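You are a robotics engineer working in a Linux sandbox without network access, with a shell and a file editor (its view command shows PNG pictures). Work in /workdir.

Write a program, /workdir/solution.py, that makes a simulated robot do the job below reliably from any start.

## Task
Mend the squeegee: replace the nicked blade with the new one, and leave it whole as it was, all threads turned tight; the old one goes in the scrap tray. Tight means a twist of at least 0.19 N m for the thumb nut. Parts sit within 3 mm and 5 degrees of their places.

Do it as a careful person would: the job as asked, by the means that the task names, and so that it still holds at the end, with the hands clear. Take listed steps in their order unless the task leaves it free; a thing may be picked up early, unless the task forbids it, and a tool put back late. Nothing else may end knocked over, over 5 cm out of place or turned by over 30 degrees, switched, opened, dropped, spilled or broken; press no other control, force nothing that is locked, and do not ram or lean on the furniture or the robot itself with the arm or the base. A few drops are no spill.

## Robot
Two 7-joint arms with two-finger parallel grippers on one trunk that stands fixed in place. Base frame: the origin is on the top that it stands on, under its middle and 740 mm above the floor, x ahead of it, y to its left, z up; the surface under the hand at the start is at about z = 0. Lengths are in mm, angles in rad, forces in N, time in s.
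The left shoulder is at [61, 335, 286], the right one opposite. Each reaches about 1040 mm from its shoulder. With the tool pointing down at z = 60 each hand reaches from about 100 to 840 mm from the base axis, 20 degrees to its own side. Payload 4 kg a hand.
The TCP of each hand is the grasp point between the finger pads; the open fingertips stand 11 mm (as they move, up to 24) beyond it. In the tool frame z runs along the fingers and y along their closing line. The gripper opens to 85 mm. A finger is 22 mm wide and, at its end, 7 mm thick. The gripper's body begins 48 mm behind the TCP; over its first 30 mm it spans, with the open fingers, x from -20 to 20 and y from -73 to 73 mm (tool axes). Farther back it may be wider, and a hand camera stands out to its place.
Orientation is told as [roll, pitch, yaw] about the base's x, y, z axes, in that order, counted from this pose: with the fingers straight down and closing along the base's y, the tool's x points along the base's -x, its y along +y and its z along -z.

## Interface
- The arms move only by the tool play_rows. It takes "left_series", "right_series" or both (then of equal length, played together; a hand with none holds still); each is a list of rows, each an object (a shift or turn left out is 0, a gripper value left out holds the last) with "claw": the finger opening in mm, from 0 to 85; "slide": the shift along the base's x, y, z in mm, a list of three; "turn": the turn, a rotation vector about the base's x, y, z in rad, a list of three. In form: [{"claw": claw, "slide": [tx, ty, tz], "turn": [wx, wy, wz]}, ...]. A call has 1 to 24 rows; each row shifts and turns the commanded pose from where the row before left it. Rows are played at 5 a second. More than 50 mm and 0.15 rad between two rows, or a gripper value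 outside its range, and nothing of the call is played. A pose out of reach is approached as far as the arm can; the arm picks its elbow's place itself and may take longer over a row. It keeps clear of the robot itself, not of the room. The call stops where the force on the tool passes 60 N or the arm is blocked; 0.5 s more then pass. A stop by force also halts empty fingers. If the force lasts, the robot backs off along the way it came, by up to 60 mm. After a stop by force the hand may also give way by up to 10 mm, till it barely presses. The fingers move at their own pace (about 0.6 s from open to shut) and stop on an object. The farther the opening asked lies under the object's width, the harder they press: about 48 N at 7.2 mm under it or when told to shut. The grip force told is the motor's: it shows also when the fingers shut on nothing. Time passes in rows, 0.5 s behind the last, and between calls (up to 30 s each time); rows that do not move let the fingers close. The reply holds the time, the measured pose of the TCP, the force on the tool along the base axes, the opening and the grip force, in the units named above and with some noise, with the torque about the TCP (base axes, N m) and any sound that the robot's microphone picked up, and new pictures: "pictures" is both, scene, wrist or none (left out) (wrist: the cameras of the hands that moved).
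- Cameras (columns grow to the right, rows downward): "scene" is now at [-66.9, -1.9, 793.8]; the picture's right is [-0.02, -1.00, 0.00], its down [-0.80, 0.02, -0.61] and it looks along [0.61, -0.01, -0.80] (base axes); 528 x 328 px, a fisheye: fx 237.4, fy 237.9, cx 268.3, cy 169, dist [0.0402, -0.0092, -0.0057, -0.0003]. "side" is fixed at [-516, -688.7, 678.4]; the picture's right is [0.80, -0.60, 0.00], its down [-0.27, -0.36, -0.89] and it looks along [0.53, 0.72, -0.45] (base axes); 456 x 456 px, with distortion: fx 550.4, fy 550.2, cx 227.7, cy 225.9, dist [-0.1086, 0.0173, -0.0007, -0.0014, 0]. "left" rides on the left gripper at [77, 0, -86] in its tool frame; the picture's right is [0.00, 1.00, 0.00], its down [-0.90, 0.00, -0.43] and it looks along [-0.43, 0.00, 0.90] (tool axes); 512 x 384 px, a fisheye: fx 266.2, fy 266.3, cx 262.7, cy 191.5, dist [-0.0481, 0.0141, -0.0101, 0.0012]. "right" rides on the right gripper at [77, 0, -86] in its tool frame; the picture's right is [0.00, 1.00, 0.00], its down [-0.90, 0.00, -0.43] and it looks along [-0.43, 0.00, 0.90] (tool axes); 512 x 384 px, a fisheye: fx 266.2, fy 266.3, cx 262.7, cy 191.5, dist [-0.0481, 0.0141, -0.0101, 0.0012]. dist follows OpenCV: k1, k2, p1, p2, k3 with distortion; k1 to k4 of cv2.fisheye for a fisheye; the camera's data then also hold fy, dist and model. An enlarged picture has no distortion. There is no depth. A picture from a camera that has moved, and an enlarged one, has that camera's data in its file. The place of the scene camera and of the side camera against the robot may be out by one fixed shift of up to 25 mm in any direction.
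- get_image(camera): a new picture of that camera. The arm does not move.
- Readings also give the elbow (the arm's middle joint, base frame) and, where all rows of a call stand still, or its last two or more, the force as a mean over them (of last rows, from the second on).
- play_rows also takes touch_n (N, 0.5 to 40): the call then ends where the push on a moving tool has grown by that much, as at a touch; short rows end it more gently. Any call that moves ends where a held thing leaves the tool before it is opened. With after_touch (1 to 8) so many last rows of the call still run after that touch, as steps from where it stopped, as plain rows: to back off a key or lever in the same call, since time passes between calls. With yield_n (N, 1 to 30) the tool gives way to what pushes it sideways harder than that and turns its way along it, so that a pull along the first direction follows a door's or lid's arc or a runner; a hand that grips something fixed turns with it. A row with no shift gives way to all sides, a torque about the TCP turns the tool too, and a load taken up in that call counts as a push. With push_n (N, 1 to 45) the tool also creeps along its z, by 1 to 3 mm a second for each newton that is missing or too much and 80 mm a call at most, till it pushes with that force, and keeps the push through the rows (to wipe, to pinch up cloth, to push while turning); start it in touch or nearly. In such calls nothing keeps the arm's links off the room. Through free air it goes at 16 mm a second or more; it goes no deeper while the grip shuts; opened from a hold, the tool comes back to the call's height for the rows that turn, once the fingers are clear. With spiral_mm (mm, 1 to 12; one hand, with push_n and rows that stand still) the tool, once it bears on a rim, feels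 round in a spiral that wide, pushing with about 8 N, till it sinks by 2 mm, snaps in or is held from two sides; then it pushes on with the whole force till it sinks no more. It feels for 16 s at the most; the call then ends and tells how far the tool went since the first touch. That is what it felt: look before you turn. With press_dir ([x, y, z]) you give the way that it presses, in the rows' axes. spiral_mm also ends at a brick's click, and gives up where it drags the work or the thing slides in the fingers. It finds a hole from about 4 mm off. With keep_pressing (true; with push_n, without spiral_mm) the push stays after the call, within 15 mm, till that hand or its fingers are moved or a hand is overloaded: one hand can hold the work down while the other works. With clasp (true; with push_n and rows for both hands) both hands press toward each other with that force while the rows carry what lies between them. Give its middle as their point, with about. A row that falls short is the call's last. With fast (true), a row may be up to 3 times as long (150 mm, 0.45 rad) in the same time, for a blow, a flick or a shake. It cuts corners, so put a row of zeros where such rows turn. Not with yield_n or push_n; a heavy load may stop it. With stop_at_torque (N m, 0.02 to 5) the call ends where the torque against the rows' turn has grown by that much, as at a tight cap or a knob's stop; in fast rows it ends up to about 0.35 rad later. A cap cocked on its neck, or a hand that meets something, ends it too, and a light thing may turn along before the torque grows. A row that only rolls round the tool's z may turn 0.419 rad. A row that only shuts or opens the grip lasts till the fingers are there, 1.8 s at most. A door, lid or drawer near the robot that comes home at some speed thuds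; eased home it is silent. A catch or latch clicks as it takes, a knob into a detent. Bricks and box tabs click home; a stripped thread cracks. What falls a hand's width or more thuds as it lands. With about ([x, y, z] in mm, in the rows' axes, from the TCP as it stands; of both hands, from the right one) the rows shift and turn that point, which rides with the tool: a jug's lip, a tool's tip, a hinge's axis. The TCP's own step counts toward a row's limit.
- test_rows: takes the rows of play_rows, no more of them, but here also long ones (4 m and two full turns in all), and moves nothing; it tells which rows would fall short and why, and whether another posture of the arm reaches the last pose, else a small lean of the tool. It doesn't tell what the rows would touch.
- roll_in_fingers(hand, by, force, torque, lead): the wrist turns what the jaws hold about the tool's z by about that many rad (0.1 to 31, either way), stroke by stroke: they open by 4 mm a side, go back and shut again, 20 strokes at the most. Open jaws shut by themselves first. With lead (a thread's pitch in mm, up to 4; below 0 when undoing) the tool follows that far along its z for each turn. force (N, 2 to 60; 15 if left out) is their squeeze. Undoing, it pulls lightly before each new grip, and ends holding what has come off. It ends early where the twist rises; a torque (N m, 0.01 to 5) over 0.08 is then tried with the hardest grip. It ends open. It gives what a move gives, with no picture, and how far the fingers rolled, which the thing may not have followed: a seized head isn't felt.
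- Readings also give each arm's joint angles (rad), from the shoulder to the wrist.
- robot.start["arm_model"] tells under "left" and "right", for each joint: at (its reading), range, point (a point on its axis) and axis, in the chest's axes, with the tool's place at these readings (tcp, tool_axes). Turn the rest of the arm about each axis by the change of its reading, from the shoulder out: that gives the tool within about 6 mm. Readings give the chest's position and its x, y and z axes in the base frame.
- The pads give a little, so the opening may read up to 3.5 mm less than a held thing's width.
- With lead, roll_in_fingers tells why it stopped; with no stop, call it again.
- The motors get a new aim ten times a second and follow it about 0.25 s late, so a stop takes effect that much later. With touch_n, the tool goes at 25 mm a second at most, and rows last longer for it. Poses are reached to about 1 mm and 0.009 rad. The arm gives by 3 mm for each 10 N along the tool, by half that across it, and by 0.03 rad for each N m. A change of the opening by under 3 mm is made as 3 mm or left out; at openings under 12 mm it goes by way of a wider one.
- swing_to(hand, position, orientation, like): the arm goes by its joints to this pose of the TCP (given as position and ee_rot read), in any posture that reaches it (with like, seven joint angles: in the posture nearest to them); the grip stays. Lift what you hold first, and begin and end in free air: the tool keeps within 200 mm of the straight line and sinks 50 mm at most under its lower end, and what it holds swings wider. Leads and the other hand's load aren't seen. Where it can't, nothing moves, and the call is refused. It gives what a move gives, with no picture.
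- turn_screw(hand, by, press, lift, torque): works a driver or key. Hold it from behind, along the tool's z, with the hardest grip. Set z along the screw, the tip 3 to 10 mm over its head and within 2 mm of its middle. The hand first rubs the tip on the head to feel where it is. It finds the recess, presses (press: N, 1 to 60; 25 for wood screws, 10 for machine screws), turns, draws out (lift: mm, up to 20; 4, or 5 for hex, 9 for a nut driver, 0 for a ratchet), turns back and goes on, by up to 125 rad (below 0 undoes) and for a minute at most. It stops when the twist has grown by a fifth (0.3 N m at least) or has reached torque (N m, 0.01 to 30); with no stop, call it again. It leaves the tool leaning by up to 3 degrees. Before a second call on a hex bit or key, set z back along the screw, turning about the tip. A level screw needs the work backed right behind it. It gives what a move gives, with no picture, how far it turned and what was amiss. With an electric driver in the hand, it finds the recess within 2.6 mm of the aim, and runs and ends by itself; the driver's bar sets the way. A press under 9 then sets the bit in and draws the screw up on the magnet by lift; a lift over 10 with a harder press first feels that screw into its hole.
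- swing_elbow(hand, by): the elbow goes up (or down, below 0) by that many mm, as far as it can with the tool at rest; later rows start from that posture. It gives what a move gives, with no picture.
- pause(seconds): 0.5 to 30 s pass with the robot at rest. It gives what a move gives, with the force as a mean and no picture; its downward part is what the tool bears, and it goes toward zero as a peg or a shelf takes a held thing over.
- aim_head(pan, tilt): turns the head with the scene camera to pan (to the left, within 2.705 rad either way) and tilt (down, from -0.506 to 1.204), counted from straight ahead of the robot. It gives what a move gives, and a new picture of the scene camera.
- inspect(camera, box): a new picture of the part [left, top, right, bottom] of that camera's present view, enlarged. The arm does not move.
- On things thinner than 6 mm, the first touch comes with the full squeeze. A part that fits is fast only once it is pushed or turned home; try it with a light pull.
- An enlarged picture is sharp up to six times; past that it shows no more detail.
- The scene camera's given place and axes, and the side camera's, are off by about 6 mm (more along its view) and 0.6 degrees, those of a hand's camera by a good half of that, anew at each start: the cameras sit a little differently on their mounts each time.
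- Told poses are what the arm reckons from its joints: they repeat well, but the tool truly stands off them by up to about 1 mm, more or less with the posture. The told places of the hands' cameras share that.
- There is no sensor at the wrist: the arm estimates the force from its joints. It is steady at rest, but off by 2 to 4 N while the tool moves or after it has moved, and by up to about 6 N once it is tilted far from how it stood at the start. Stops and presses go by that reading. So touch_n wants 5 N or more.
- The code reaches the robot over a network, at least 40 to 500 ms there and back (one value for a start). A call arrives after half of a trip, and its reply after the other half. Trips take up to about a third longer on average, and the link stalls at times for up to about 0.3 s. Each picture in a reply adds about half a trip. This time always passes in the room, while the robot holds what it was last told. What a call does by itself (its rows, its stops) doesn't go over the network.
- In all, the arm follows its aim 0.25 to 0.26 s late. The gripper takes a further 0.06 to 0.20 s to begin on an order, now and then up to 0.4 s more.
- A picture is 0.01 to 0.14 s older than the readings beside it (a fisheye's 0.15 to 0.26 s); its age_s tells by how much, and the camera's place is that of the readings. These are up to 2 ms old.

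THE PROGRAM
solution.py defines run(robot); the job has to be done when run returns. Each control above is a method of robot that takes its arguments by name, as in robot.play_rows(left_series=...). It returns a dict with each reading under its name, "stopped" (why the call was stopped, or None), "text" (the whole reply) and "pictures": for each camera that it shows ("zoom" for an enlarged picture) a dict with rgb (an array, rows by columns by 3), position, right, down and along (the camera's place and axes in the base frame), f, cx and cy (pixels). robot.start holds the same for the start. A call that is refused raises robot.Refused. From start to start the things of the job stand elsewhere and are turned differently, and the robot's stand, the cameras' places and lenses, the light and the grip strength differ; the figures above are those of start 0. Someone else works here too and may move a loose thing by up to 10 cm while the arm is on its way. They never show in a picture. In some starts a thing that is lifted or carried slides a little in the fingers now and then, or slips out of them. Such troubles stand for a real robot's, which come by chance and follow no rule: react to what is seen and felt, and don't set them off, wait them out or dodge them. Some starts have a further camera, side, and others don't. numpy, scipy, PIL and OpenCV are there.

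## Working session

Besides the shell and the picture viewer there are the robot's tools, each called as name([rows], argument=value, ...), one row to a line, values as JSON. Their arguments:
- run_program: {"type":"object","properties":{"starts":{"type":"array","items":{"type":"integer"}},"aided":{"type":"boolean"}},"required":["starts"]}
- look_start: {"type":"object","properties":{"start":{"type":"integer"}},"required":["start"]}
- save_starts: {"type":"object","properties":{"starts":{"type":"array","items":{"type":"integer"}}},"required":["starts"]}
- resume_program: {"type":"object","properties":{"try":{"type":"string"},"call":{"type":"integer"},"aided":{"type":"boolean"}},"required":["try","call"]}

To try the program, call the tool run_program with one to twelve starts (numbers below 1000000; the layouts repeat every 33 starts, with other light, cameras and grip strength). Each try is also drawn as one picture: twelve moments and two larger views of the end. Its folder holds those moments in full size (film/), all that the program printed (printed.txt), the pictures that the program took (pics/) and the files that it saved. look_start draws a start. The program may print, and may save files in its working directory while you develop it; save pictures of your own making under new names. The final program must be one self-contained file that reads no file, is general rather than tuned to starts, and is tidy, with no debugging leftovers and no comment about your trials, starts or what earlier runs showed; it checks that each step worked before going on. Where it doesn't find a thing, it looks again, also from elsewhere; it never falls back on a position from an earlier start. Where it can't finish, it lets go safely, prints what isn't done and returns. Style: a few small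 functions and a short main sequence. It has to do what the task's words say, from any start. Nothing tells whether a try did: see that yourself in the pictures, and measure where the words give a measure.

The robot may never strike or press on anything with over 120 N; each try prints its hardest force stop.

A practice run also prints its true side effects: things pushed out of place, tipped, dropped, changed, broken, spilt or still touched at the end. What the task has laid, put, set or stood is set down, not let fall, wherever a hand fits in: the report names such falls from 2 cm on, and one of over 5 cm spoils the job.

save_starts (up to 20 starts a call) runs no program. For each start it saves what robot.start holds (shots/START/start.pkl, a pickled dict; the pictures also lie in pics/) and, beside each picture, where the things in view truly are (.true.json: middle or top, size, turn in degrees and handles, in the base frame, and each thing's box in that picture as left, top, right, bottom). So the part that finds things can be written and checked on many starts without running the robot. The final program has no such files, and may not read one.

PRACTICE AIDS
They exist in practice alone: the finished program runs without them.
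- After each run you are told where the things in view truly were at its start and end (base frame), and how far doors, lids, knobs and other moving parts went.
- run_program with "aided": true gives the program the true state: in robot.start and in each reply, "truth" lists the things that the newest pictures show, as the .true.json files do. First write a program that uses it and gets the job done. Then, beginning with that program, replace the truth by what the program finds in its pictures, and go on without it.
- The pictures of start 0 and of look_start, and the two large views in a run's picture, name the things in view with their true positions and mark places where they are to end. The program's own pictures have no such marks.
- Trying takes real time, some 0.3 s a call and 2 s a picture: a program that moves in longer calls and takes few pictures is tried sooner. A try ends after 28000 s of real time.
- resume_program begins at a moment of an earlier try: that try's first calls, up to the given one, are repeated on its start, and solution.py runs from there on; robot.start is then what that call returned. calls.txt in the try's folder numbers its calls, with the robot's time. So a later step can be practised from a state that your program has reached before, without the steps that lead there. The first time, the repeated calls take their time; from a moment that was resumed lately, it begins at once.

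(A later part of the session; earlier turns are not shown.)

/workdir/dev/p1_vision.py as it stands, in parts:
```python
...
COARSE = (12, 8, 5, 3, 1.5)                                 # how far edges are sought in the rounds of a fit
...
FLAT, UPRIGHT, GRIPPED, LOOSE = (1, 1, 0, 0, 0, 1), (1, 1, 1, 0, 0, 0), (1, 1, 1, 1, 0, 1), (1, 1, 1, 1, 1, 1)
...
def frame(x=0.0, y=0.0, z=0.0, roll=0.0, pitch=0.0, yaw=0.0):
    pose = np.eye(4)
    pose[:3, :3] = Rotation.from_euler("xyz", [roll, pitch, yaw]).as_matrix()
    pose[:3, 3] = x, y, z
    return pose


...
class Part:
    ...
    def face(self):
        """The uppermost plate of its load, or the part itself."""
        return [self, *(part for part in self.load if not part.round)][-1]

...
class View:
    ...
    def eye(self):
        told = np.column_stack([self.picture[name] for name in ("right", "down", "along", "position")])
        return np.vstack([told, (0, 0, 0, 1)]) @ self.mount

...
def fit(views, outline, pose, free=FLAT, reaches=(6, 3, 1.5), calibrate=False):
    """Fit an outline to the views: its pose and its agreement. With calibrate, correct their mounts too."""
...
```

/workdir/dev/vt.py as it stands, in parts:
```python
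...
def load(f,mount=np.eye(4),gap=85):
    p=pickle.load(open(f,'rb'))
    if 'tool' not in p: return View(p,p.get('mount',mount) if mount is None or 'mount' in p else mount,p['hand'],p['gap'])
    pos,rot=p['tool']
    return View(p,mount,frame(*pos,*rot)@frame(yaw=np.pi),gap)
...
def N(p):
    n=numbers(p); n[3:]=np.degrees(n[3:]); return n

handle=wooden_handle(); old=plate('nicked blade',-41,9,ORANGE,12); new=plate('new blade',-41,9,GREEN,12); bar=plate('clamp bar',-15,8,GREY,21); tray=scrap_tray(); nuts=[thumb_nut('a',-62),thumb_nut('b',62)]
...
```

```bash
cd /workdir; cat dev/vt.py | head -60; ls runs/070_start31/pics | head -12; cat runs/070_start31/pics/*left.json | head -40
```

```text
import sys,pickle,json,glob,time; sys.path.insert(0,'/workdir/dev')
from p1_vision import *
np.set_printoptions(precision=2,suppress=True,linewidth=200)
def load(f,mount=np.eye(4),gap=85):
    p=pickle.load(open(f,'rb'))
    if 'tool' not in p: return View(p,p.get('mount',mount) if mount is None or 'mount' in p else mount,p['hand'],p['gap'])
    pos,rot=p['tool']
    return View(p,mount,frame(*pos,*rot)@frame(yaw=np.pi),gap)
def truth(s):
    T={}
    for f in glob.glob(f'/workdir/shots/{s%33}/pics/*.true.json'):
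        for t in json.load(open(f))['things']:
            if 'centre' in t: T[t['name']]=frame(*t['centre'][:2],t['foot_top_z'][0],yaw=np.radians(t['yaw']+90))
    return T
def draw(view,items,k=2):
    im=cv2.resize(view.picture['rgb'][:,:,::-1],None,fx=k,fy=k,interpolation=cv2.INTER_CUBIC)
    for outline,pose in items:
        P,_,_=silhouette(outline,relative(pose,view.eye)[:3,3]); P=apply(pose,P)
        for q,s in zip(view.project(P),view.shows(P)):
            cv2.circle(im,tuple((((q+.5)*k-.5)*16).round().clip(-1e6,1e6).astype(int).tolist()),16,(0,0,255) if s else (255,100,0),-1,cv2.LINE_AA,4)
    return im
def N(p):
    n=numbers(p); n[3:]=np.degrees(n[3:]); return n

handle=wooden_handle(); old=plate('nicked blade',-41,9,ORANGE,12); new=plate('new blade',-41,9,GREEN,12); bar=plate('clamp bar',-15,8,GREY,21); tray=scrap_tray(); nuts=[thumb_nut('a',-62),thumb_nut('b',62)]
handle.load=[old,bar,*nuts]; whole=handle.outline
def calib(d,side,T):
    vs=[load(f'{d}/{side}_c{i}.pkl') for i in range(4)]
    p,q=fit(vs,whole,level(T['clamp bar'],0),FLAT,(10,6,3,1.5),True); return vs,p,q
000_left.json
000_left.png
000_right.json
000_right.png
000_scene.json
000_scene.png
000_side.json
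000_side.png
012_scene.json
012_scene.png
020_left.json
020_left.png
{"position": [348.9, 488.6, 339.3], "right": [-0.0007, 1.0, 0.0008], "down": [0.903, 0.0002, 0.4297], "along": [0.4297, 0.001, -0.903], "f": 266.2, "cx": 262.7, "cy": 191.5, "fy": 266.3, "dist": [-0.0481, 0.0141, -0.0101, 0.0012], "model": "fisheye", "age_s": 0.219}{"position": [356.1, 35.8, 427.0], "right": [-0.7139, -0.7002, 0.0012], "down": [-0.6314, 0.6445, 0.4312], "along": [-0.3028, 0.307, -0.9023], "f": 266.2, "cx": 262.7, "cy": 191.5, "fy": 266.3, "dist": [-0.0481, 0.0141, -0.0101, 0.0012], "model": "fisheye", "age_s": 0.22}{"position": [174.2, -119.4, 426.7], "right": [-0.9699, -0.2434, 0.0062], "down": [-0.2169, 0.8755, 0.4318], "along": [-0.1106, 0.4175, -0.902], "f": 266.2, "cx": 262.7, "cy": 191.5, "fy": 266.3, "dist": [-0.0481, 0.0141, -0.0101, 0.0012], "model": "fisheye", "age_s": 0.214}{"position": [97.4, 131.7, 231.7], "right": [0.346, 0.9382, -0.0019], "down": [0.8492, -0.3123, 0.4259], "along": [0.3989, -0.1489, -0.9048], "f": 266.2, "cx": 262.7, "cy": 191.5, "fy": 266.3, "dist": [-0.0481, 0.0141, -0.0101, 0.0012], "model": "fisheye", "age_s": 0.217}{"position": [105.6, 8.7, 231.6], "right": [-0.8662, 0.4998, 0.0012], "down": [0.4513, 0.7812, 0.4314], "along": [0.2147, 0.3742, -0.9021], "f": 266.2, "cx": 262.7, "cy": 191.5, "fy": 266.3, "dist": [-0.0481, 0.0141, -0.0101, 0.0012], "model": "fisheye", "age_s": 0.207}{"position": [193.1, 32.3, 231.5], "right": [-0.4734, -0.8808, 0.0034], "down": [-0.7927, 0.4276, 0.4345], "along": [-0.3841, 0.2029, -0.9007], "f": 266.2, "cx": 262.7, "cy": 191.5, "fy": 266.3, "dist": [-0.0481, 0.0141, -0.0101, 0.0012], "model": "fisheye", "age_s": 0.196}{"position": [137.4, 143.1, 231.4], "right": [0.7877, -0.6161, 0.0037], "down": [-0.5574, -0.7101, 0.4303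], "along": [-0.2625, -0.3409, -0.9027], "f": 266.2, "cx": 262.7, "cy": 191.5, "fy": 266.3, "dist": [-0.0481, 0.0141, -0.0101, 0.0012], "model": "fisheye", "age_s": 0.196}{"position": [356.8, 35.7, 426.8], "right": [-0.7099, -0.7043, -0.0003], "down": [-0.6368, 0.6416, 0.4276], "along": [-0.3009, 0.3038, -0.9039], "f": 266.2, "cx": 262.7, "cy": 191.5, "fy": 266.3, "dist": [-0.0481, 0.0141, -0.0101, 0.0012], "model": "fisheye", "age_s": 0.222}{"position": [173.0, -120.1, 427.2], "right": [-0.9716, -0.2367, 0.005], "down": [-0.2116, 0.8777, 0.43], "along": [-0.1061, 0.4167, -0.9029], "f": 266.2, "cx": 262.7, "cy": 191.5, "fy": 266.3, "dist": [-0.0481, 0.0141, -0.0101, 0.0012], "model": "fisheye", "age_s": 0.212}{"position": [95.3, 130.4, 231.9], "right": [0.3529, 0.9357, 0.0021], "down": [0.8464, -0.3202, 0.4255], "along": [0.3988, -0.1484, -0.9049], "f": 266.2, "cx": 262.7, "cy": 191.5, "fy": 266.3, "dist": [-0.0481, 0.0141, -0.0101, 0.0012], "model": "fisheye", "age_s": 0.211}{"position": [103.8, 7.0, 231.6], "right": [-0.8611, 0.5084, 0.0021], "down": [0.4594, 0.7764, 0.4314], "along": [0.2177, 0.3725, -0.9021], "f": 266.2, "cx": 262.7, "cy": 191.5, "fy": 266.3, "dist": [-0.0481, 0.0141, -0.0101, 0.0012], "model": "fisheye", "age_s": 0.198}{"position": [190.8, 30.1, 231.4], "right": [-0.4825, -0.8759, 0.0045], "down": [-0.7888, 0.4367, 0.4326], "along": [-0.3809, 0.2051, -0.9015], "f": 266.2, "cx": 262.7, "cy": 191.5, "fy": 266.3, "dist": [-0.0481, 0.0141, -0.0101, 0.0012], "model": "fisheye", "age_s": 0.198}{"position": [136.6, 141.1, 231.7], "right": [0.7808, -0.6247, 0.0023], "down": [-0.5653, -0.705, 0.4283], "along": [-0.2659, -0.3358, -0.9036], "f": 266.2, "cx": 262.7, "cy": 191.5, "fy": 266.3, "dist": [-0.0481, 0.0141, -0.0101, 0.0012], "model": "fisheye", "age_s":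 0.208}{"position": [339.7, -53.2, 425.9], "right": [-0.8088, -0.5882, 0.0001], "down": [-0.5306, 0.7296, 0.4315], "along": [-0.2539, 0.3489, -0.9021], "f": 266.2, "cx": 262.7, "cy": 191.5, "fy": 266.3, "dist": [-0.0481, 0.0141, -0.0101, 0.0012], "model": "fisheye", "age_s": 0.214}{"position": [166.9, -195.9, 427.1], "right": [-0.9807, -0.1955, -0.0051], "down": [-0.1783, 0.8833, 0.4337], "along": [-0.0804, 0.4262, -0.9011], "f": 266.2, "cx": 262.7, "cy": 191.5, "fy": 266.3, "dist": [-0.0481, 0.0141, -0.0101, 0.0012], "model": "fisheye", "age_s": 0.227}{"position": [96.2, 129.5, 231.7], "right": [0.354, 0.9353, -0.0046], "down": [0.8463, -0.3184, 0.4272], "along": [0.3981, -0.155, -0.9042], "f": 266.2, "cx": 262.7, "cy": 191.5, "fy": 266.3, "dist": [-0.0481, 0.0141, -0.0101, 0.0012], "model": "fisheye", "age_s": 0.217}{"position": [104.6, 5.8, 231.0], "right": [-0.8606, 0.5093, 0.0028], "down": [0.4603, 0.7753, 0.4327], "along": [0.2182, 0.3736, -0.9016], "f": 266.2, "cx": 262.7, "cy": 191.5, "fy": 266.3, "dist": [-0.0481, 0.0141, -0.0101, 0.0012], "model": "fisheye", "age_s": 0.203}{"position": [192.0, 28.9, 230.7], "right": [-0.4841, -0.875, 0.002], "down": [-0.7879, 0.437, 0.4338], "along": [-0.3805, 0.2085, -0.901], "f": 266.2, "cx": 262.7, "cy": 191.5, "fy": 266.3, "dist": [-0.0481, 0.0141, -0.0101, 0.0012], "model": "fisheye", "age_s": 0.227}{"position": [136.3, 139.5, 231.0], "right": [0.782, -0.6233, 0.0006], "down": [-0.5625, -0.7054, 0.4313], "along": [-0.2684, -0.3376, -0.9022], "f": 266.2, "cx": 262.7, "cy": 191.5, "fy": 266.3, "dist": [-0.0481, 0.0141, -0.0101, 0.0012], "model": "fisheye", "age_s": 0.226}{"position": [198.2, -225.0, 232.8], "right": [-0.8863, 0.4633, -0.0005], "down": [0.4185, 0.8011, 0.428], "along": [0.1986, 0.3791, -0.9038], "f": 266.2, "cx":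 262.7, "cy": 191.5, "fy": 266.3, "dist": [-0.0481, 0.0141, -0.0101, 0.0012], "model": "fisheye", "age_s": 0.221}{"position": [283.8, -197.9, 232.4], "right": [-0.4416, -0.8972, 0.0052], "down": [-0.8089, 0.4007, 0.4303], "along": [-0.3882, 0.1858, -0.9026], "f": 266.2, "cx": 262.7, "cy": 191.5, "fy": 266.3, "dist": [-0.0481, 0.0141, -0.0101, 0.0012], "model": "fisheye", "age_s": 0.211}{"position": [557.3, 286.4, 427.5], "right": [-0.0988, -0.9951, 0.001], "down": [-0.8976, 0.0896, 0.4315], "along": [-0.4296, 0.0418, -0.9021], "f": 266.2, "cx": 262.7, "cy": 191.5, "fy": 266.3, "dist": [-0.0481, 0.0141, -0.0101, 0.0012], "model": "fisheye", "age_s": 0.228}{"position": [414.9, 104.4, 427.5], "right": [-0.5441, -0.839, -0.0026], "down": [-0.7583, 0.4904, 0.4295], "along": [-0.3591, 0.2357, -0.903], "f": 266.2, "cx": 262.7, "cy": 191.5, "fy": 266.3, "dist": [-0.0481, 0.0141, -0.0101, 0.0012], "model": "fisheye", "age_s": 0.204}{"position": [306.3, -303.9, 427.2], "right": [-0.9326, -0.3609, -0.003], "down": [-0.3269, 0.8412, 0.4307], "along": [-0.1529, 0.4026, -0.9025], "f": 266.2, "cx": 262.7, "cy": 191.5, "fy": 266.3, "dist": [-0.0481, 0.0141, -0.0101, 0.0012], "model": "fisheye", "age_s": 0.201}{"position": [395.0, 275.5, 426.9], "right": [-0.1722, -0.985, -0.0035], "down": [-0.8896, 0.154, 0.4301], "along": [-0.4232, 0.0773, -0.9028], "f": 266.2, "cx": 262.7, "cy": 191.5, "fy": 266.3, "dist": [-0.0481, 0.0141, -0.0101, 0.0012], "model": "fisheye", "age_s": 0.199}{"position": [168.3, -338.6, 427.8], "right": [-0.9867, -0.1621, -0.0013], "down": [-0.1469, 0.8912, 0.429], "along": [-0.0684, 0.4236, -0.9033], "f": 266.2, "cx": 262.7, "cy": 191.5, "fy": 266.3, "dist": [-0.0481, 0.0141, -0.0101, 0.0012], "model": "fisheye", "age_s": 0.2}{"position": [218.3, -288.9, 232.7], "right":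 [-0.8839, 0.4677, 0.0006], "down": [0.4228, 0.7985, 0.4285], "along": [0.1999, 0.379, -0.9036], "f": 266.2, "cx": 262.7, "cy": 191.5, "fy": 266.3, "dist": [-0.0481, 0.0141, -0.0101, 0.0012], "model": "fisheye", "age_s": 0.22}{"position": [304.5, -262.0, 232.4], "right": [-0.4381, -0.8989, 0.0025], "down": [-0.8111, 0.3964, 0.43], "along": [-0.3876, 0.1863, -0.9028], "f": 266.2, "cx": 262.7, "cy": 191.5, "fy": 266.3, "dist": [-0.0481, 0.0141, -0.0101, 0.0012], "model": "fisheye", "age_s": 0.207}{"position": [452.2, -227.3, 427.9], "right": [-0.8185, -0.5745, -0.0042], "down": [-0.5206, 0.7386, 0.4285], "along": [-0.243, 0.353, -0.9035], "f": 266.2, "cx": 262.7, "cy": 191.5, "fy": 266.3, "dist": [-0.0481, 0.0141, -0.0101, 0.0012], "model": "fisheye", "age_s": 0.227}{"position": [303.3, -305.3, 427.9], "right": [-0.9353, -0.3539, -0.0018], "down": [-0.3203, 0.8443, 0.4296], "along": [-0.1505, 0.4024, -0.903], "f": 266.2, "cx": 262.7, "cy": 191.5, "fy": 266.3, "dist": [-0.0481, 0.0141, -0.0101, 0.0012], "model": "fisheye", "age_s": 0.21}{"position": [204.0, -240.1, 232.3], "right": [-0.8895, 0.4569, -0.0016], "down": [0.4113, 0.802, 0.4332], "along": [0.1992, 0.3847, -0.9013], "f": 266.2, "cx": 262.7, "cy": 191.5, "fy": 266.3, "dist": [-0.0481, 0.0141, -0.0101, 0.0012], "model": "fisheye", "age_s": 0.203}{"position": [289.8, -212.5, 232.6], "right": [-0.4372, -0.8994, 0.0009], "down": [-0.8118, 0.3951, 0.43], "along": [-0.3871, 0.1873, -0.9028], "f": 266.2, "cx": 262.7, "cy": 191.5, "fy": 266.3, "dist": [-0.0481, 0.0141, -0.0101, 0.0012], "model": "fisheye", "age_s": 0.209}{"position": [356.5, 637.5, 427.2], "right": [0.716, -0.6981, -0.0033], "down": [-0.6291, -0.6472, 0.4305], "along": [-0.3026, -0.3061, -0.9026], "f": 266.2, "cx": 262.7, "cy": 191.5, "fy": 266.3, "dist":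 [-0.0481, 0.0141, -0.0101, 0.0012], "model": "fisheye", "age_s": 0.212}{"position": [244.0, 530.4, 427.1], "right": [0.7323, -0.681, -0.0015], "down": [-0.614, -0.6613, 0.431], "along": [-0.2944, -0.3147, -0.9024], "f": 266.2, "cx": 262.7, "cy": 191.5, "fy": 266.3, "dist": [-0.0481, 0.0141, -0.0101, 0.0012], "model": "fisheye", "age_s": 0.205}{"position": [201.8, 56.9, 427.1], "right": [-0.8909, -0.4541, 0.0002], "down": [-0.4096, 0.8035, 0.4321], "along": [-0.1963, 0.3848, -0.9019], "f": 266.2, "cx": 262.7, "cy": 191.5, "fy": 266.3, "dist": [-0.0481, 0.0141, -0.0101, 0.0012], "model": "fisheye", "age_s": 0.216}{"position": [133.5, 512.7, 232.2], "right": [-0.3374, -0.9414, -0.0022], "down": [-0.8492, 0.3034, 0.4322], "along": [-0.4062, 0.1477, -0.9018], "f": 266.2, "cx": 262.7, "cy": 191.5, "fy": 266.3, "dist": [-0.0481, 0.0141, -0.0101, 0.0012], "model": "fisheye", "age_s": 0.205}{"position": [246.8, 284.4, 232.3], "right": [0.9509, -0.3095, -0.0017], "down": [-0.2788, -0.8589, 0.4296], "along": [-0.1345, -0.4081, -0.903], "f": 266.2, "cx": 262.7, "cy": 191.5, "fy": 266.3, "dist": [-0.0481, 0.0141, -0.0101, 0.0012], "model": "fisheye", "age_s": 0.222}{"position": [539.0, 607.5, 427.7], "right": [0.5001, -0.866, -0.0013], "down": [-0.7815, -0.4519, 0.4301], "along": [-0.373, -0.2141, -0.9027], "f": 266.2, "cx": 262.7, "cy": 191.5, "fy": 266.3, "dist": [-0.0481, 0.0141, -0.0101, 0.0012], "model": "fisheye", "age_s": 0.218}{"position": [430.4, 465.0, 427.1], "right": [0.3364, -0.9417, -0.0069], "down": [-0.849, -0.3063, 0.4307], "along": [-0.4077, -0.1391, -0.9025], "f": 266.2, "cx": 262.7, "cy": 191.5, "fy": 266.3, "dist": [-0.0481, 0.0141, -0.0101, 0.0012], "model": "fisheye", "age_s": 0.204}{"position": [380.8, 471.9, 233.0], "right": [-0.2642, -0.9645, -0.0014], "down":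 [-0.8723, 0.2383, 0.427], "along": [-0.4114, 0.1141, -0.9043], "f": 266.2, "cx": 262.7, "cy": 191.5, "fy": 266.3, "dist": [-0.0481, 0.0141, -0.0101, 0.0012], "model": "fisheye", "age_s": 0.204}{"position": [335.9, 549.6, 232.9], "right": [0.9718, -0.2358, 0.0025], "down": [-0.2144, -0.8794, 0.4252], "along": [-0.0981, -0.4137, -0.9052], "f": 266.2, "cx": 262.7, "cy": 191.5, "fy": 266.3, "dist": [-0.0481, 0.0141, -0.0101, 0.0012], "model": "fisheye", "age_s": 0.224}{"position": [235.7, -326.2, 427.7], "right": [-0.9663, -0.2575, 0.0027], "down": [-0.2309, 0.871, 0.4338], "along": [-0.114, 0.4186, -0.901], "f": 266.2, "cx": 262.7, "cy": 191.5, "fy": 266.3, "dist": [-0.0481, 0.0141, -0.0101, 0.0012], "model": "fisheye", "age_s": 0.207}{"position": [166.1, -337.9, 427.1], "right": [-0.9876, -0.1567, -0.002], "down": [-0.142, 0.8899, 0.4336], "along": [-0.0661, 0.4285, -0.9011], "f": 266.2, "cx": 262.7, "cy": 191.5, "fy": 266.3, "dist": [-0.0481, 0.0141, -0.0101, 0.0012], "model": "fisheye", "age_s": 0.207}{"position": [195.2, -312.7, 232.5], "right": [-0.8644, 0.5029, 0.0018], "down": [0.4545, 0.7796, 0.4308], "along": [0.2153, 0.3732, -0.9024], "f": 266.2, "cx": 262.7, "cy": 191.5, "fy": 266.3, "dist": [-0.0481, 0.0141, -0.0101, 0.0012], "model": "fisheye", "age_s": 0.223}{"position": [282.5, -290.0, 232.1], "right": [-0.482, -0.8762, 0.0006], "down": [-0.7891, 0.4343, 0.4345], "along": [-0.3809, 0.2089, -0.9007], "f": 266.2, "cx": 262.7, "cy": 191.5, "fy": 266.3, "dist": [-0.0481, 0.0141, -0.0101, 0.0012], "model": "fisheye", "age_s": 0.213}{"position": [89.5, 102.7, 232.3], "right": [0.4053, 0.9142, -0.0031], "down": [0.8262, -0.3649, 0.4292], "along": [0.3912, -0.1764, -0.9032], "f": 266.2, "cx": 262.7, "cy": 191.5, "fy": 266.3, "dist": [-0.0481, 0.0141, -0.0101, 0.0012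], "model": "fisheye", "age_s": 0.202}{"position": [355.7, -282.5, 426.9], "right": [-0.9027, -0.4302, 0.0037], "down": [-0.3864, 0.8145, 0.4327], "along": [-0.1892, 0.3893, -0.9016], "f": 266.2, "cx": 262.7, "cy": 191.5, "fy": 266.3, "dist": [-0.0481, 0.0141, -0.0101, 0.0012], "model": "fisheye", "age_s": 0.203}{"position": [240.9, -324.3, 427.6], "right": [-0.9651, -0.262, 0.0001], "down": [-0.2365, 0.8713, 0.4301], "along": [-0.1128, 0.4151, -0.9028], "f": 266.2, "cx": 262.7, "cy": 191.5, "fy": 266.3, "dist": [-0.0481, 0.0141, -0.0101, 0.0012], "model": "fisheye", "age_s": 0.199}{"position": [148.7, -367.0, 267.0], "right": [-0.889, 0.4577, 0.< truncated 89405 characters >down": [-0.8219, 0.3699, 0.4333], "along": [-0.3963, 0.1753, -0.9013], "f": 266.2, "cx": 262.7, "cy": 191.5, "fy": 266.3, "dist": [-0.0481, 0.0141, -0.0101, 0.0012], "model": "fisheye", "age_s": 0.22}{"position": [341.4, -51.3, 426.9], "right": [-0.8075, -0.5899, -0.0002], "down": [-0.5319, 0.7279, 0.4327], "along": [-0.2551, 0.3496, -0.9015], "f": 266.2, "cx": 262.7, "cy": 191.5, "fy": 266.3, "dist": [-0.0481, 0.0141, -0.0101, 0.0012], "model": "fisheye", "age_s": 0.22}{"position": [166.6, -194.8, 427.6], "right": [-0.9807, -0.1955, -0.0006], "down": [-0.1769, 0.8861, 0.4283], "along": [-0.0832, 0.4202, -0.9036], "f": 266.2, "cx": 262.7, "cy": 191.5, "fy": 266.3, "dist": [-0.0481, 0.0141, -0.0101, 0.0012], "model": "fisheye", "age_s": 0.197}{"position": [145.1, 62.1, 232.3], "right": [-0.9424, 0.3346, 0.0015], "down": [0.3022, 0.8494, 0.4327], "along": [0.1434, 0.4082, -0.9015], "f": 266.2, "cx": 262.7, "cy": 191.5, "fy": 266.3, "dist": [-0.0481, 0.0141, -0.0101, 0.0012], "model": "fisheye", "age_s": 0.21}{"position": [227.2, 101.6, 232.0], "right": [-0.3069, -0.9517, -0.0009], "down": [-0.8577, 0.2761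, 0.4337], "along": [-0.4125, 0.1338, -0.9011], "f": 266.2, "cx": 262.7, "cy": 191.5, "fy": 266.3, "dist": [-0.0481, 0.0141, -0.0101, 0.0012], "model": "fisheye", "age_s": 0.21}{"position": [395.4, 276.4, 427.6], "right": [-0.1731, -0.9849, -0.002], "down": [-0.8892, 0.1554, 0.4305], "along": [-0.4237, 0.0763, -0.9026], "f": 266.2, "cx": 262.7, "cy": 191.5, "fy": 266.3, "dist": [-0.0481, 0.0141, -0.0101, 0.0012], "model": "fisheye", "age_s": 0.213}{"position": [202.5, 57.7, 427.7], "right": [-0.8896, -0.4568, 0.0013], "down": [-0.4112, 0.8019, 0.4333], "along": [-0.1989, 0.385, -0.9013], "f": 266.2, "cx": 262.7, "cy": 191.5, "fy": 266.3, "dist": [-0.0481, 0.0141, -0.0101, 0.0012], "model": "fisheye", "age_s": 0.216}{"position": [112.7, 51.8, 231.6], "right": [-0.8954, 0.4453, 0.0017], "down": [0.4025, 0.8075, 0.4314], "along": [0.1907, 0.3869, -0.9022], "f": 266.2, "cx": 262.7, "cy": 191.5, "fy": 266.3, "dist": [-0.0481, 0.0141, -0.0101, 0.0012], "model": "fisheye", "age_s": 0.209}{"position": [197.5, 81.2, 231.6], "right": [-0.4184, -0.9083, -0.0008], "down": [-0.8193, 0.3771, 0.432], "along": [-0.3921, 0.1813, -0.9019], "f": 266.2, "cx": 262.7, "cy": 191.5, "fy": 266.3, "dist": [-0.0481, 0.0141, -0.0101, 0.0012], "model": "fisheye", "age_s": 0.209}{"position": [528.3, -23.3, 427.1], "right": [-0.6081, -0.7939, -0.0], "down": [-0.7164, 0.5488, 0.4308], "along": [-0.342, 0.262, -0.9024], "f": 266.2, "cx": 262.7, "cy": 191.5, "fy": 266.3, "dist": [-0.0481, 0.0141, -0.0101, 0.0012], "model": "fisheye", "age_s": 0.202}{"position": [370.2, -178.1, 427.3], "right": [-0.8558, -0.5174, -0.0007], "down": [-0.4673, 0.7723, 0.4302], "along": [-0.222, 0.3685, -0.9027], "f": 266.2, "cx": 262.7, "cy": 191.5, "fy": 266.3, "dist": [-0.0481, 0.0141, -0.0101, 0.0012], "model": "fisheye",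 "age_s": 0.225}{"position": [197.6, -224.7, 232.2], "right": [-0.8871, 0.4614, 0.0031], "down": [0.4181, 0.8012, 0.4282], "along": [0.1951, 0.3811, -0.9037], "f": 266.2, "cx": 262.7, "cy": 191.5, "fy": 266.3, "dist": [-0.0481, 0.0141, -0.0101, 0.0012], "model": "fisheye", "age_s": 0.205}{"position": [283.0, -197.3, 232.7], "right": [-0.4344, -0.9008, 0.0035], "down": [-0.8134, 0.3939, 0.428], "along": [-0.3869, 0.183, -0.9037], "f": 266.2, "cx": 262.7, "cy": 191.5, "fy": 266.3, "dist": [-0.0481, 0.0141, -0.0101, 0.0012], "model": "fisheye", "age_s": 0.225}{"position": [557.2, 286.3, 426.8], "right": [-0.0945, -0.9955, -0.0023], "down": [-0.897, 0.0841, 0.4339], "along": [-0.4319, 0.0432, -0.9009], "f": 266.2, "cx": 262.7, "cy": 191.5, "fy": 266.3, "dist": [-0.0481, 0.0141, -0.0101, 0.0012], "model": "fisheye", "age_s": 0.208}{"position": [414.7, 104.3, 427.0], "right": [-0.5461, -0.8377, -0.0005], "down": [-0.7557, 0.4924, 0.4318], "along": [-0.3615, 0.2362, -0.9019], "f": 266.2, "cx": 262.7, "cy": 191.5, "fy": 266.3, "dist": [-0.0481, 0.0141, -0.0101, 0.0012], "model": "fisheye", "age_s": 0.201}{"position": [307.6, -302.9, 428.1], "right": [-0.9319, -0.3629, 0.0026], "down": [-0.3268, 0.8424, 0.4286], "along": [-0.1576, 0.3986, -0.9035], "f": 266.2, "cx": 262.7, "cy": 191.5, "fy": 266.3, "dist": [-0.0481, 0.0141, -0.0101, 0.0012], "model": "fisheye", "age_s": 0.221}{"position": [166.6, -338.3, 427.4], "right": [-0.9877, -0.1569, -0.0028], "down": [-0.1427, 0.8912, 0.4306], "along": [-0.065, 0.4257, -0.9025], "f": 266.2, "cx": 262.7, "cy": 191.5, "fy": 266.3, "dist": [-0.0481, 0.0141, -0.0101, 0.0012], "model": "fisheye", "age_s": 0.211}{"position": [215.7, -287.2, 232.6], "right": [-0.8846, 0.4663, 0.0006], "down": [0.4216, 0.7993, 0.428], "along": [0.1991, 0.3789, -0.9037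], "f": 266.2, "cx": 262.7, "cy": 191.5, "fy": 266.3, "dist": [-0.0481, 0.0141, -0.0101, 0.0012], "model": "fisheye", "age_s": 0.224}{"position": [301.9, -260.1, 232.2], "right": [-0.438, -0.8991, 0.0008], "down": [-0.8105, 0.3953, 0.4322], "along": [-0.3889, 0.1886, -0.9018], "f": 266.2, "cx": 262.7, "cy": 191.5, "fy": 266.3, "dist": [-0.0481, 0.0141, -0.0101, 0.0012], "model": "fisheye", "age_s": 0.224}{"position": [451.5, -226.3, 427.4], "right": [-0.8173, -0.5762, -0.0031], "down": [-0.521, 0.7367, 0.4311], "along": [-0.2461, 0.3539, -0.9023], "f": 266.2, "cx": 262.7, "cy": 191.5, "fy": 266.3, "dist": [-0.0481, 0.0141, -0.0101, 0.0012], "model": "fisheye", "age_s": 0.207}{"position": [301.5, -305.1, 427.7], "right": [-0.9358, -0.3526, -0.0007], "down": [-0.3186, 0.8446, 0.4304], "along": [-0.1512, 0.4029, -0.9026], "f": 266.2, "cx": 262.7, "cy": 191.5, "fy": 266.3, "dist": [-0.0481, 0.0141, -0.0101, 0.0012], "model": "fisheye", "age_s": 0.207}{"position": [205.6, -241.8, 231.4], "right": [-0.8905, 0.455, -0.0014], "down": [0.4096, 0.803, 0.433], "along": [0.1982, 0.385, -0.9014], "f": 266.2, "cx": 262.7, "cy": 191.5, "fy": 266.3, "dist": [-0.0481, 0.0141, -0.0101, 0.0012], "model": "fisheye", "age_s": 0.223}{"position": [291.3, -214.3, 231.8], "right": [-0.4361, -0.8999, 0.0037], "down": [-0.8118, 0.3952, 0.4299], "along": [-0.3883, 0.1845, -0.9029], "f": 266.2, "cx": 262.7, "cy": 191.5, "fy": 266.3, "dist": [-0.0481, 0.0141, -0.0101, 0.0012], "model": "fisheye", "age_s": 0.223}{"position": [356.6, 637.0, 426.0], "right": [0.718, -0.6961, -0.0013], "down": [-0.6278, -0.6483, 0.4308], "along": [-0.3007, -0.3085, -0.9024], "f": 266.2, "cx": 262.7, "cy": 191.5, "fy": 266.3, "dist": [-0.0481, 0.0141, -0.0101, 0.0012], "model": "fisheye", "age_s": 0.209}{"position": [244.3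, 530.0, 426.9], "right": [0.731, -0.6824, -0.0044], "down": [-0.6144, -0.6611, 0.4307], "along": [-0.2968, -0.3121, -0.9025], "f": 266.2, "cx": 262.7, "cy": 191.5, "fy": 266.3, "dist": [-0.0481, 0.0141, -0.0101, 0.0012], "model": "fisheye", "age_s": 0.206}{"position": [236.6, 469.1, 232.1], "right": [-0.4872, -0.8733, 0.0031], "down": [-0.7873, 0.4408, 0.4311], "along": [-0.3778, 0.2077, -0.9023], "f": 266.2, "cx": 262.7, "cy": 191.5, "fy": 266.3, "dist": [-0.0481, 0.0141, -0.0101, 0.0012], "model": "fisheye", "age_s": 0.226}{"position": [282.5, 318.0, 232.6], "right": [0.8873, -0.4612, -0.0055], "down": [-0.414, -0.8014, 0.4317], "along": [-0.2035, -0.3807, -0.902], "f": 266.2, "cx": 262.7, "cy": 191.5, "fy": 266.3, "dist": [-0.0481, 0.0141, -0.0101, 0.0012], "model": "fisheye", "age_s": 0.215}{"position": [539.9, 607.8, 426.9], "right": [0.5003, -0.8658, -0.0053], "down": [-0.781, -0.4539, 0.429], "along": [-0.3739, -0.2105, -0.9033], "f": 266.2, "cx": 262.7, "cy": 191.5, "fy": 266.3, "dist": [-0.0481, 0.0141, -0.0101, 0.0012], "model": "fisheye", "age_s": 0.222}{"position": [430.3, 465.8, 426.7], "right": [0.3362, -0.9418, -0.0025], "down": [-0.8498, -0.3046, 0.4302], "along": [-0.4059, -0.1425, -0.9028], "f": 266.2, "cx": 262.7, "cy": 191.5, "fy": 266.3, "dist": [-0.0481, 0.0141, -0.0101, 0.0012], "model": "fisheye", "age_s": 0.198}{"position": [369.1, 470.9, 232.1], "right": [-0.2448, -0.9696, -0.0049], "down": [-0.8752, 0.2187, 0.4316], "along": [-0.4174, 0.1099, -0.9021], "f": 266.2, "cx": 262.7, "cy": 191.5, "fy": 266.3, "dist": [-0.0481, 0.0141, -0.0101, 0.0012], "model": "fisheye", "age_s": 0.221}{"position": [322.2, 548.8, 232.2], "right": [0.9775, -0.2108, -0.005], "down": [-0.1885, -0.8842, 0.4272], "along": [-0.0944, -0.4168, -0.9041], "f": 266.2, "cx": 262.7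, "cy": 191.5, "fy": 266.3, "dist": [-0.0481, 0.0141, -0.0101, 0.0012], "model": "fisheye", "age_s": 0.211}{"position": [349.2, -40.2, 428.0], "right": [-0.7821, -0.6231, 0.0057], "down": [-0.5621, 0.7094, 0.4252], "along": [-0.269, 0.3294, -0.9051], "f": 266.2, "cx": 262.7, "cy": 191.5, "fy": 266.3, "dist": [-0.0481, 0.0141, -0.0101, 0.0012], "model": "fisheye", "age_s": 0.227}{"position": [348.5, -41.2, 429.7], "right": [-0.7876, -0.6161, 0.0112], "down": [-0.5559, 0.7181, 0.4188], "along": [-0.266, 0.3236, -0.908], "f": 266.2, "cx": 262.7, "cy": 191.5, "fy": 266.3, "dist": [-0.0481, 0.0141, -0.0101, 0.0012], "model": "fisheye", "age_s": 0.214}{"position": [346.2, -44.7, 429.0], "right": [-0.7928, -0.6095, 0.004], "down": [-0.5534, 0.7226, 0.4143], "along": [-0.2553, 0.3262, -0.9102], "f": 266.2, "cx": 262.7, "cy": 191.5, "fy": 266.3, "dist": [-0.0481, 0.0141, -0.0101, 0.0012], "model": "fisheye", "age_s": 0.22}{"position": [345.1, -45.5, 427.5], "right": [-0.7928, -0.6095, 0.0095], "down": [-0.5534, 0.7261, 0.4081], "along": [-0.2556, 0.3182, -0.9129], "f": 266.2, "cx": 262.7, "cy": 191.5, "fy": 266.3, "dist": [-0.0481, 0.0141, -0.0101, 0.0012], "model": "fisheye", "age_s": 0.2}{"position": [346.7, -46.5, 428.9], "right": [-0.7873, -0.6164, 0.0149], "down": [-0.5599, 0.7248, 0.4015], "along": [-0.2582, 0.3078, -0.9158], "f": 266.2, "cx": 262.7, "cy": 191.5, "fy": 266.3, "dist": [-0.0481, 0.0141, -0.0101, 0.0012], "model": "fisheye", "age_s": 0.214}{"position": [346.6, -47.5, 428.8], "right": [-0.7872, -0.6165, 0.0148], "down": [-0.5599, 0.7247, 0.4016], "along": [-0.2583, 0.3078, -0.9157], "f": 266.2, "cx": 262.7, "cy": 191.5, "fy": 266.3, "dist": [-0.0481, 0.0141, -0.0101, 0.0012], "model": "fisheye", "age_s": 0.203}{"position": [356.5, 35.5, 426.8], "right": [-0.7118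, -0.7024, -0.0031], "down": [-0.6352, 0.6418, 0.4296], "along": [-0.2998, 0.3078, -0.903], "f": 266.2, "cx": 262.7, "cy": 191.5, "fy": 266.3, "dist": [-0.0481, 0.0141, -0.0101, 0.0012], "model": "fisheye", "age_s": 0.202}{"position": [173.2, -119.9, 426.8], "right": [-0.9708, -0.24, 0.0007], "down": [-0.216, 0.8753, 0.4327], "along": [-0.1045, 0.4199, -0.9015], "f": 266.2, "cx": 262.7, "cy": 191.5, "fy": 266.3, "dist": [-0.0481, 0.0141, -0.0101, 0.0012], "model": "fisheye", "age_s": 0.212}{"position": [109.3, 69.5, 231.4], "right": [-0.8976, 0.4409, 0.0048], "down": [0.3996, 0.8088, 0.4314], "along": [0.1863, 0.3891, -0.9022], "f": 266.2, "cx": 262.7, "cy": 191.5, "fy": 266.3, "dist": [-0.0481, 0.0141, -0.0101, 0.0012], "model": "fisheye", "age_s": 0.222}{"position": [193.1, 99.2, 231.9], "right": [-0.4177, -0.9086, 0.0002], "down": [-0.8218, 0.3778, 0.4267], "along": [-0.3877, 0.1781, -0.9044], "f": 266.2, "cx": 262.7, "cy": 191.5, "fy": 266.3, "dist": [-0.0481, 0.0141, -0.0101, 0.0012], "model": "fisheye", "age_s": 0.211}{"position": [355.6, 36.3, 427.1], "right": [-0.7108, -0.7034, 0.0023], "down": [-0.6345, 0.6427, 0.4293], "along": [-0.3035, 0.3037, -0.9032], "f": 266.2, "cx": 262.7, "cy": 191.5, "fy": 266.3, "dist": [-0.0481, 0.0141, -0.0101, 0.0012], "model": "fisheye", "age_s": 0.227}{"position": [172.5, -120.3, 427.2], "right": [-0.9713, -0.2378, -0.0025], "down": [-0.2158, 0.8766, 0.4301], "along": [-0.1, 0.4182, -0.9028], "f": 266.2, "cx": 262.7, "cy": 191.5, "fy": 266.3, "dist": [-0.0481, 0.0141, -0.0101, 0.0012], "model": "fisheye", "age_s": 0.21}{"position": [111.2, 70.3, 231.9], "right": [-0.9029, 0.4297, 0.0021], "down": [0.3884, 0.8139, 0.4322], "along": [0.184, 0.391, -0.9018], "f": 266.2, "cx": 262.7, "cy": 191.5, "fy": 266.3, "dist": [-0.0481, 0.0141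, -0.0101, 0.0012], "model": "fisheye", "age_s": 0.203}{"position": [194.7, 101.0, 231.3], "right": [-0.4057, -0.914, 0.0011], "down": [-0.8233, 0.366, 0.4339], "along": [-0.397, 0.1752, -0.9009], "f": 266.2, "cx": 262.7, "cy": 191.5, "fy": 266.3, "dist": [-0.0481, 0.0141, -0.0101, 0.0012], "model": "fisheye", "age_s": 0.22}{"position": [339.9, -51.1, 427.6], "right": [-0.8101, -0.5862, 0.001], "down": [-0.5291, 0.7319, 0.4293], "along": [-0.2524, 0.3472, -0.9032], "f": 266.2, "cx": 262.7, "cy": 191.5, "fy": 266.3, "dist": [-0.0481, 0.0141, -0.0101, 0.0012], "model": "fisheye", "age_s": 0.213}{"position": [166.5, -194.1, 427.7], "right": [-0.9801, -0.1985, 0.0005], "down": [-0.1792, 0.8856, 0.4284], "along": [-0.0854, 0.4199, -0.9036], "f": 266.2, "cx": 262.7, "cy": 191.5, "fy": 266.3, "dist": [-0.0481, 0.0141, -0.0101, 0.0012], "model": "fisheye", "age_s": 0.223}{"position": [143.3, 60.5, 232.4], "right": [-0.9406, 0.3396, 0.0008], "down": [0.307, 0.8493, 0.4295], "along": [0.1452, 0.4042, -0.9031], "f": 266.2, "cx": 262.7, "cy": 191.5, "fy": 266.3, "dist": [-0.0481, 0.0141, -0.0101, 0.0012], "model": "fisheye", "age_s": 0.209}{"position": [225.0, 98.9, 232.0], "right": [-0.3175, -0.9483, 0.0023], "down": [-0.8551, 0.2874, 0.4315], "along": [-0.4099, 0.1351, -0.9021], "f": 266.2, "cx": 262.7, "cy": 191.5, "fy": 266.3, "dist": [-0.0481, 0.0141, -0.0101, 0.0012], "model": "fisheye", "age_s": 0.209}{"position": [395.8, 276.3, 427.2], "right": [-0.1718, -0.9851, -0.0038], "down": [-0.8876, 0.1532, 0.4343], "along": [-0.4272, 0.0779, -0.9008], "f": 266.2, "cx": 262.7, "cy": 191.5, "fy": 266.3, "dist": [-0.0481, 0.0141, -0.0101, 0.0012], "model": "fisheye", "age_s": 0.202}{"position": [202.1, 56.8, 427.0], "right": [-0.8899, -0.456, -0.0026], "down": [-0.4117, 0.8009, 0.4348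], "along": [-0.1962, 0.3881, -0.9005], "f": 266.2, "cx": 262.7, "cy": 191.5, "fy": 266.3, "dist": [-0.0481, 0.0141, -0.0101, 0.0012], "model": "fisheye", "age_s": 0.222}{"position": [112.3, 55.3, 232.0], "right": [-0.8976, 0.4406, -0.0039], "down": [0.3963, 0.8111, 0.4302], "along": [0.1928, 0.3847, -0.9027], "f": 266.2, "cx": 262.7, "cy": 191.5, "fy": 266.3, "dist": [-0.0481, 0.0141, -0.0101, 0.0012], "model": "fisheye", "age_s": 0.212}{"position": [197.7, 84.5, 232.1], "right": [-0.416, -0.9094, -0.0043], "down": [-0.8211, 0.3735, 0.4316], "along": [-0.3908, 0.183, -0.9021], "f": 266.2, "cx": 262.7, "cy": 191.5, "fy": 266.3, "dist": [-0.0481, 0.0141, -0.0101, 0.0012], "model": "fisheye", "age_s": 0.222}{"position": [529.4, -22.8, 427.5], "right": [-0.6047, -0.7965, 0.0011], "down": [-0.7191, 0.5464, 0.4294], "along": [-0.3426, 0.2589, -0.9031], "f": 266.2, "cx": 262.7, "cy": 191.5, "fy": 266.3, "dist": [-0.0481, 0.0141, -0.0101, 0.0012], "model": "fisheye", "age_s": 0.222}{"position": [370.7, -177.5, 427.7], "right": [-0.8553, -0.5182, -0.0016], "down": [-0.4686, 0.772, 0.4294], "along": [-0.2212, 0.368, -0.9031], "f": 266.2, "cx": 262.7, "cy": 191.5, "fy": 266.3, "dist": [-0.0481, 0.0141, -0.0101, 0.0012], "model": "fisheye", "age_s": 0.198}
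```

```bash
cd /workdir; cat > dev/c1.py <<'E'
from vt import *
d='/workdir/runs/070_start31'
for n in (4,11,17,29):
    m=pickle.load(open(f'{d}/m{n:03d}.pkl','rb'))
    vs=[load(f'{d}/v{i:03d}.pkl') for i in m['views']]
    print('guess',N(m['guess']),'res',m['result'][0],N(m['result'][1]),N(m['result'][2]))
    for way in (m['guess'],m['guess']@handle.face.half_turn):
        for v in vs: v.mount=np.eye(4)
        p=way
        for r in COARSE:
            p,q=fit(vs,whole,p,FLAT,(r,),True); print('  ',r,'%.2f'%q,N(p),N(vs[0].mount))
    for v in vs: v.mount=np.eye(4)
    p,q=fit(vs,whole,frame(123.5,63.7,yaw=np.radians(-13.2)),FLAT,COARSE,True); print(' true start %.2f'%q,N(p),N(vs[0].mount))
E
cd dev; python3 c1.py
```

```text
guess [137.85  62.57   0.     0.     0.   -16.  ] res 0.38538944207342807 [128.2   63.69   0.     0.     0.   -24.47] [-4.35 -6.87 -4.4  -2.19 -0.29 10.85]
   12 0.32 [132.52  62.98   0.     0.     0.   -24.11] [-6.36 -3.26 -2.39 -0.78  0.27  8.09]
   8 0.35 [129.9   63.63   0.     0.     0.   -24.32] [-8.04 -2.17 -2.16 -0.57  0.48  9.96]
   5 0.37 [128.68  63.54   0.     0.     0.   -24.19] [-5.92 -6.15 -3.41 -1.85  0.08 10.47]
   3 0.38 [128.35  63.67   0.     0.     0.   -24.34] [-4.8  -6.83 -4.13 -2.14 -0.18 10.72]
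   1.5 0.39 [128.2   63.69   0.     0.     0.   -24.47] [-4.35 -6.87 -4.4  -2.19 -0.29 10.85]
   12 0.28 [134.23  63.07   0.     0.     0.   158.08] [-11.06  -8.05  -0.95  -1.95   2.08   5.46]
   8 0.30 [132.95  63.6    0.     0.     0.   158.75] [-16.22 -15.03   0.06  -3.46   3.54   5.83]
   5 0.31 [132.58  63.93   0.     0.     0.   159.2 ] [-18.06 -18.1    0.38  -4.15   4.11   5.79]
   3 0.31 [132.52  64.     0.     0.     0.   159.27] [-18.72 -18.67   0.24  -4.27   4.3    5.78]
   1.5 0.31 [132.48  64.01   0.     0.     0.   159.27] [-18.85 -18.85   0.21  -4.31   4.33   5.81]
 true start 0.96 [123.54  63.89   0.     0.     0.   -13.43] [ 3.51  5.11 -0.43 -0.12  0.22  0.33]
guess [135.6   61.36   0.     0.     0.   -12.  ] res 0.6228260568743462 [124.96  68.     0.     0.     0.   -34.45] [24.03 10.67  1.91 -1.46 -8.59 19.47]
   12 0.38 [127.21  63.34   0.     0.     0.   -25.76] [ 9.65  2.08 -2.1  -0.94 -4.1  11.95]
   8 0.59 [124.81  67.24   0.     0.     0.   -33.17] [22.16  9.52  1.07 -1.25 -7.86 18.34]
   5 0.61 [124.73  67.84   0.     0.     0.   -34.22] [24.16 10.98  1.75 -1.31 -8.57 19.25]
   3 0.62 [124.88  67.97   0.     0.     0.   -34.41] [24.2  10.81  1.9  -1.42 -8.62 19.42]
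   1.5 0.62 [124.96  68.     0.     0.     0.   -34.45] [24.03 10.67  1.91 -1.46 -8.59 19.47]
   12 0.30 [128.64  63.09   0.     0.     0.   156.1 ] [-2.53  1.93 -1.29 -0.16 -1.04 10.68]
   8 0.41 [126.35  62.03   0.     0.     0.   153.61] [ 3.86  6.23 -1.2   0.33 -3.19 12.62]
   5 0.44 [126.19  61.66   0.     0.     0.   153.49] [ 6.78  6.42 -1.09  0.2  -4.03 12.6 ]
   3 0.46 [126.15  61.35   0.     0.     0.   153.38] [ 8.92  6.52 -1.24  0.09 -4.66 12.58]
   1.5 0.46 [126.14  61.27   0.     0.     0.   153.33] [ 9.55  6.55 -1.18  0.06 -4.84 12.59]
 true start 0.97 [123.46  63.96   0.     0.     0.   -13.55] [ 4.03  4.96 -0.37 -0.14  0.06  0.44]
guess [135.7  60.    0.    0.    0.  -14. ] res 0.5731413336316351 [126.84  60.02   0.     0.     0.   -26.63] [10.94  3.29 -1.73 -0.64 -5.29 12.36]
   12 0.38 [128.7   60.66   0.     0.     0.   -24.92] [ 2.69  1.83 -2.2  -0.38 -3.07 10.99]
   8 0.56 [127.25  60.32   0.     0.     0.   -26.76] [ 7.89  3.91 -2.   -0.38 -4.61 12.68]
   5 0.58 [126.97  60.11   0.     0.     0.   -26.76] [10.09  3.8  -1.83 -0.51 -5.13 12.54]
   3 0.58 [126.88  60.03   0.     0.     0.   -26.67] [10.78  3.29 -1.76 -0.64 -5.26 12.4 ]
   1.5 0.57 [126.84  60.02   0.     0.     0.   -26.63] [10.94  3.29 -1.73 -0.64 -5.29 12.36]
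   12 0.27 [131.14  61.72   0.     0.     0.   158.83] [-10.49  -4.84   3.07  -1.34   0.97   7.9 ]
   8 0.32 [129.15  59.81   0.     0.     0.   156.87] [-4.81 -4.62  1.16 -1.75 -0.9   9.99]
   5 0.37 [128.34  59.33   0.     0.     0.   156.49] [-2.14 -3.69  0.35 -1.62 -1.59 10.35]
   3 0.40 [127.79  59.39   0.     0.     0.   156.  ] [-0.65 -3.3  -0.11 -1.56 -1.94 10.66]
   1.5 0.41 [127.67  59.45   0.     0.     0.   155.84] [-0.14 -3.04 -0.29 -1.52 -2.07 10.78]
 true start 0.97 [123.51  63.93   0.     0.     0.   -13.32] [ 3.37  4.87 -0.6  -0.17  0.25  0.25]
guess [120.12  58.9    0.     0.     0.   -14.  ] res 0.9837534659200908 [123.46  63.72   0.     0.     0.   -13.16] [-0.81 -1.87 -3.28  0.07  0.02  0.18]
   12 0.95 [123.27  63.63   0.     0.     0.   -13.07] [-0.96 -0.42 -3.12  0.37  0.08  0.07]
   8 0.98 [123.46  63.7    0.     0.     0.   -13.16] [-0.82 -1.8  -3.25  0.08  0.02  0.2 ]
   5 0.98 [123.47  63.69   0.     0.     0.   -13.18] [-0.73 -1.9  -3.23  0.06 -0.    0.2 ]
   3 0.99 [123.46  63.71   0.     0.     0.   -13.17] [-0.81 -1.88 -3.26  0.07  0.02  0.19]
   1.5 0.98 [123.46  63.72   0.     0.     0.   -13.16] [-0.81 -1.87 -3.28  0.07  0.02  0.18]
   12 0.69 [122.83  63.82   0.     0.     0.   166.79] [-0.48  1.57 -3.84  0.82 -0.05  0.13]
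   8 0.78 [123.29  63.83   0.     0.     0.   166.72] [-0.27 -0.02 -3.85  0.51 -0.13  0.27]
   5 0.79 [123.38  63.81   0.     0.     0.   166.72] [-0.45 -0.71 -3.76  0.35 -0.08  0.26]
   3 0.79 [123.39  63.79   0.     0.     0.   166.72] [-0.57 -0.99 -3.69  0.28 -0.05  0.25]
   1.5 0.79 [123.4   63.78   0.     0.     0.   166.74] [-0.63 -1.05 -3.65  0.27 -0.04  0.24]
 true start 0.98 [123.45  63.73   0.     0.     0.   -13.17] [-0.74 -1.98 -3.3   0.04  0.    0.19]
```

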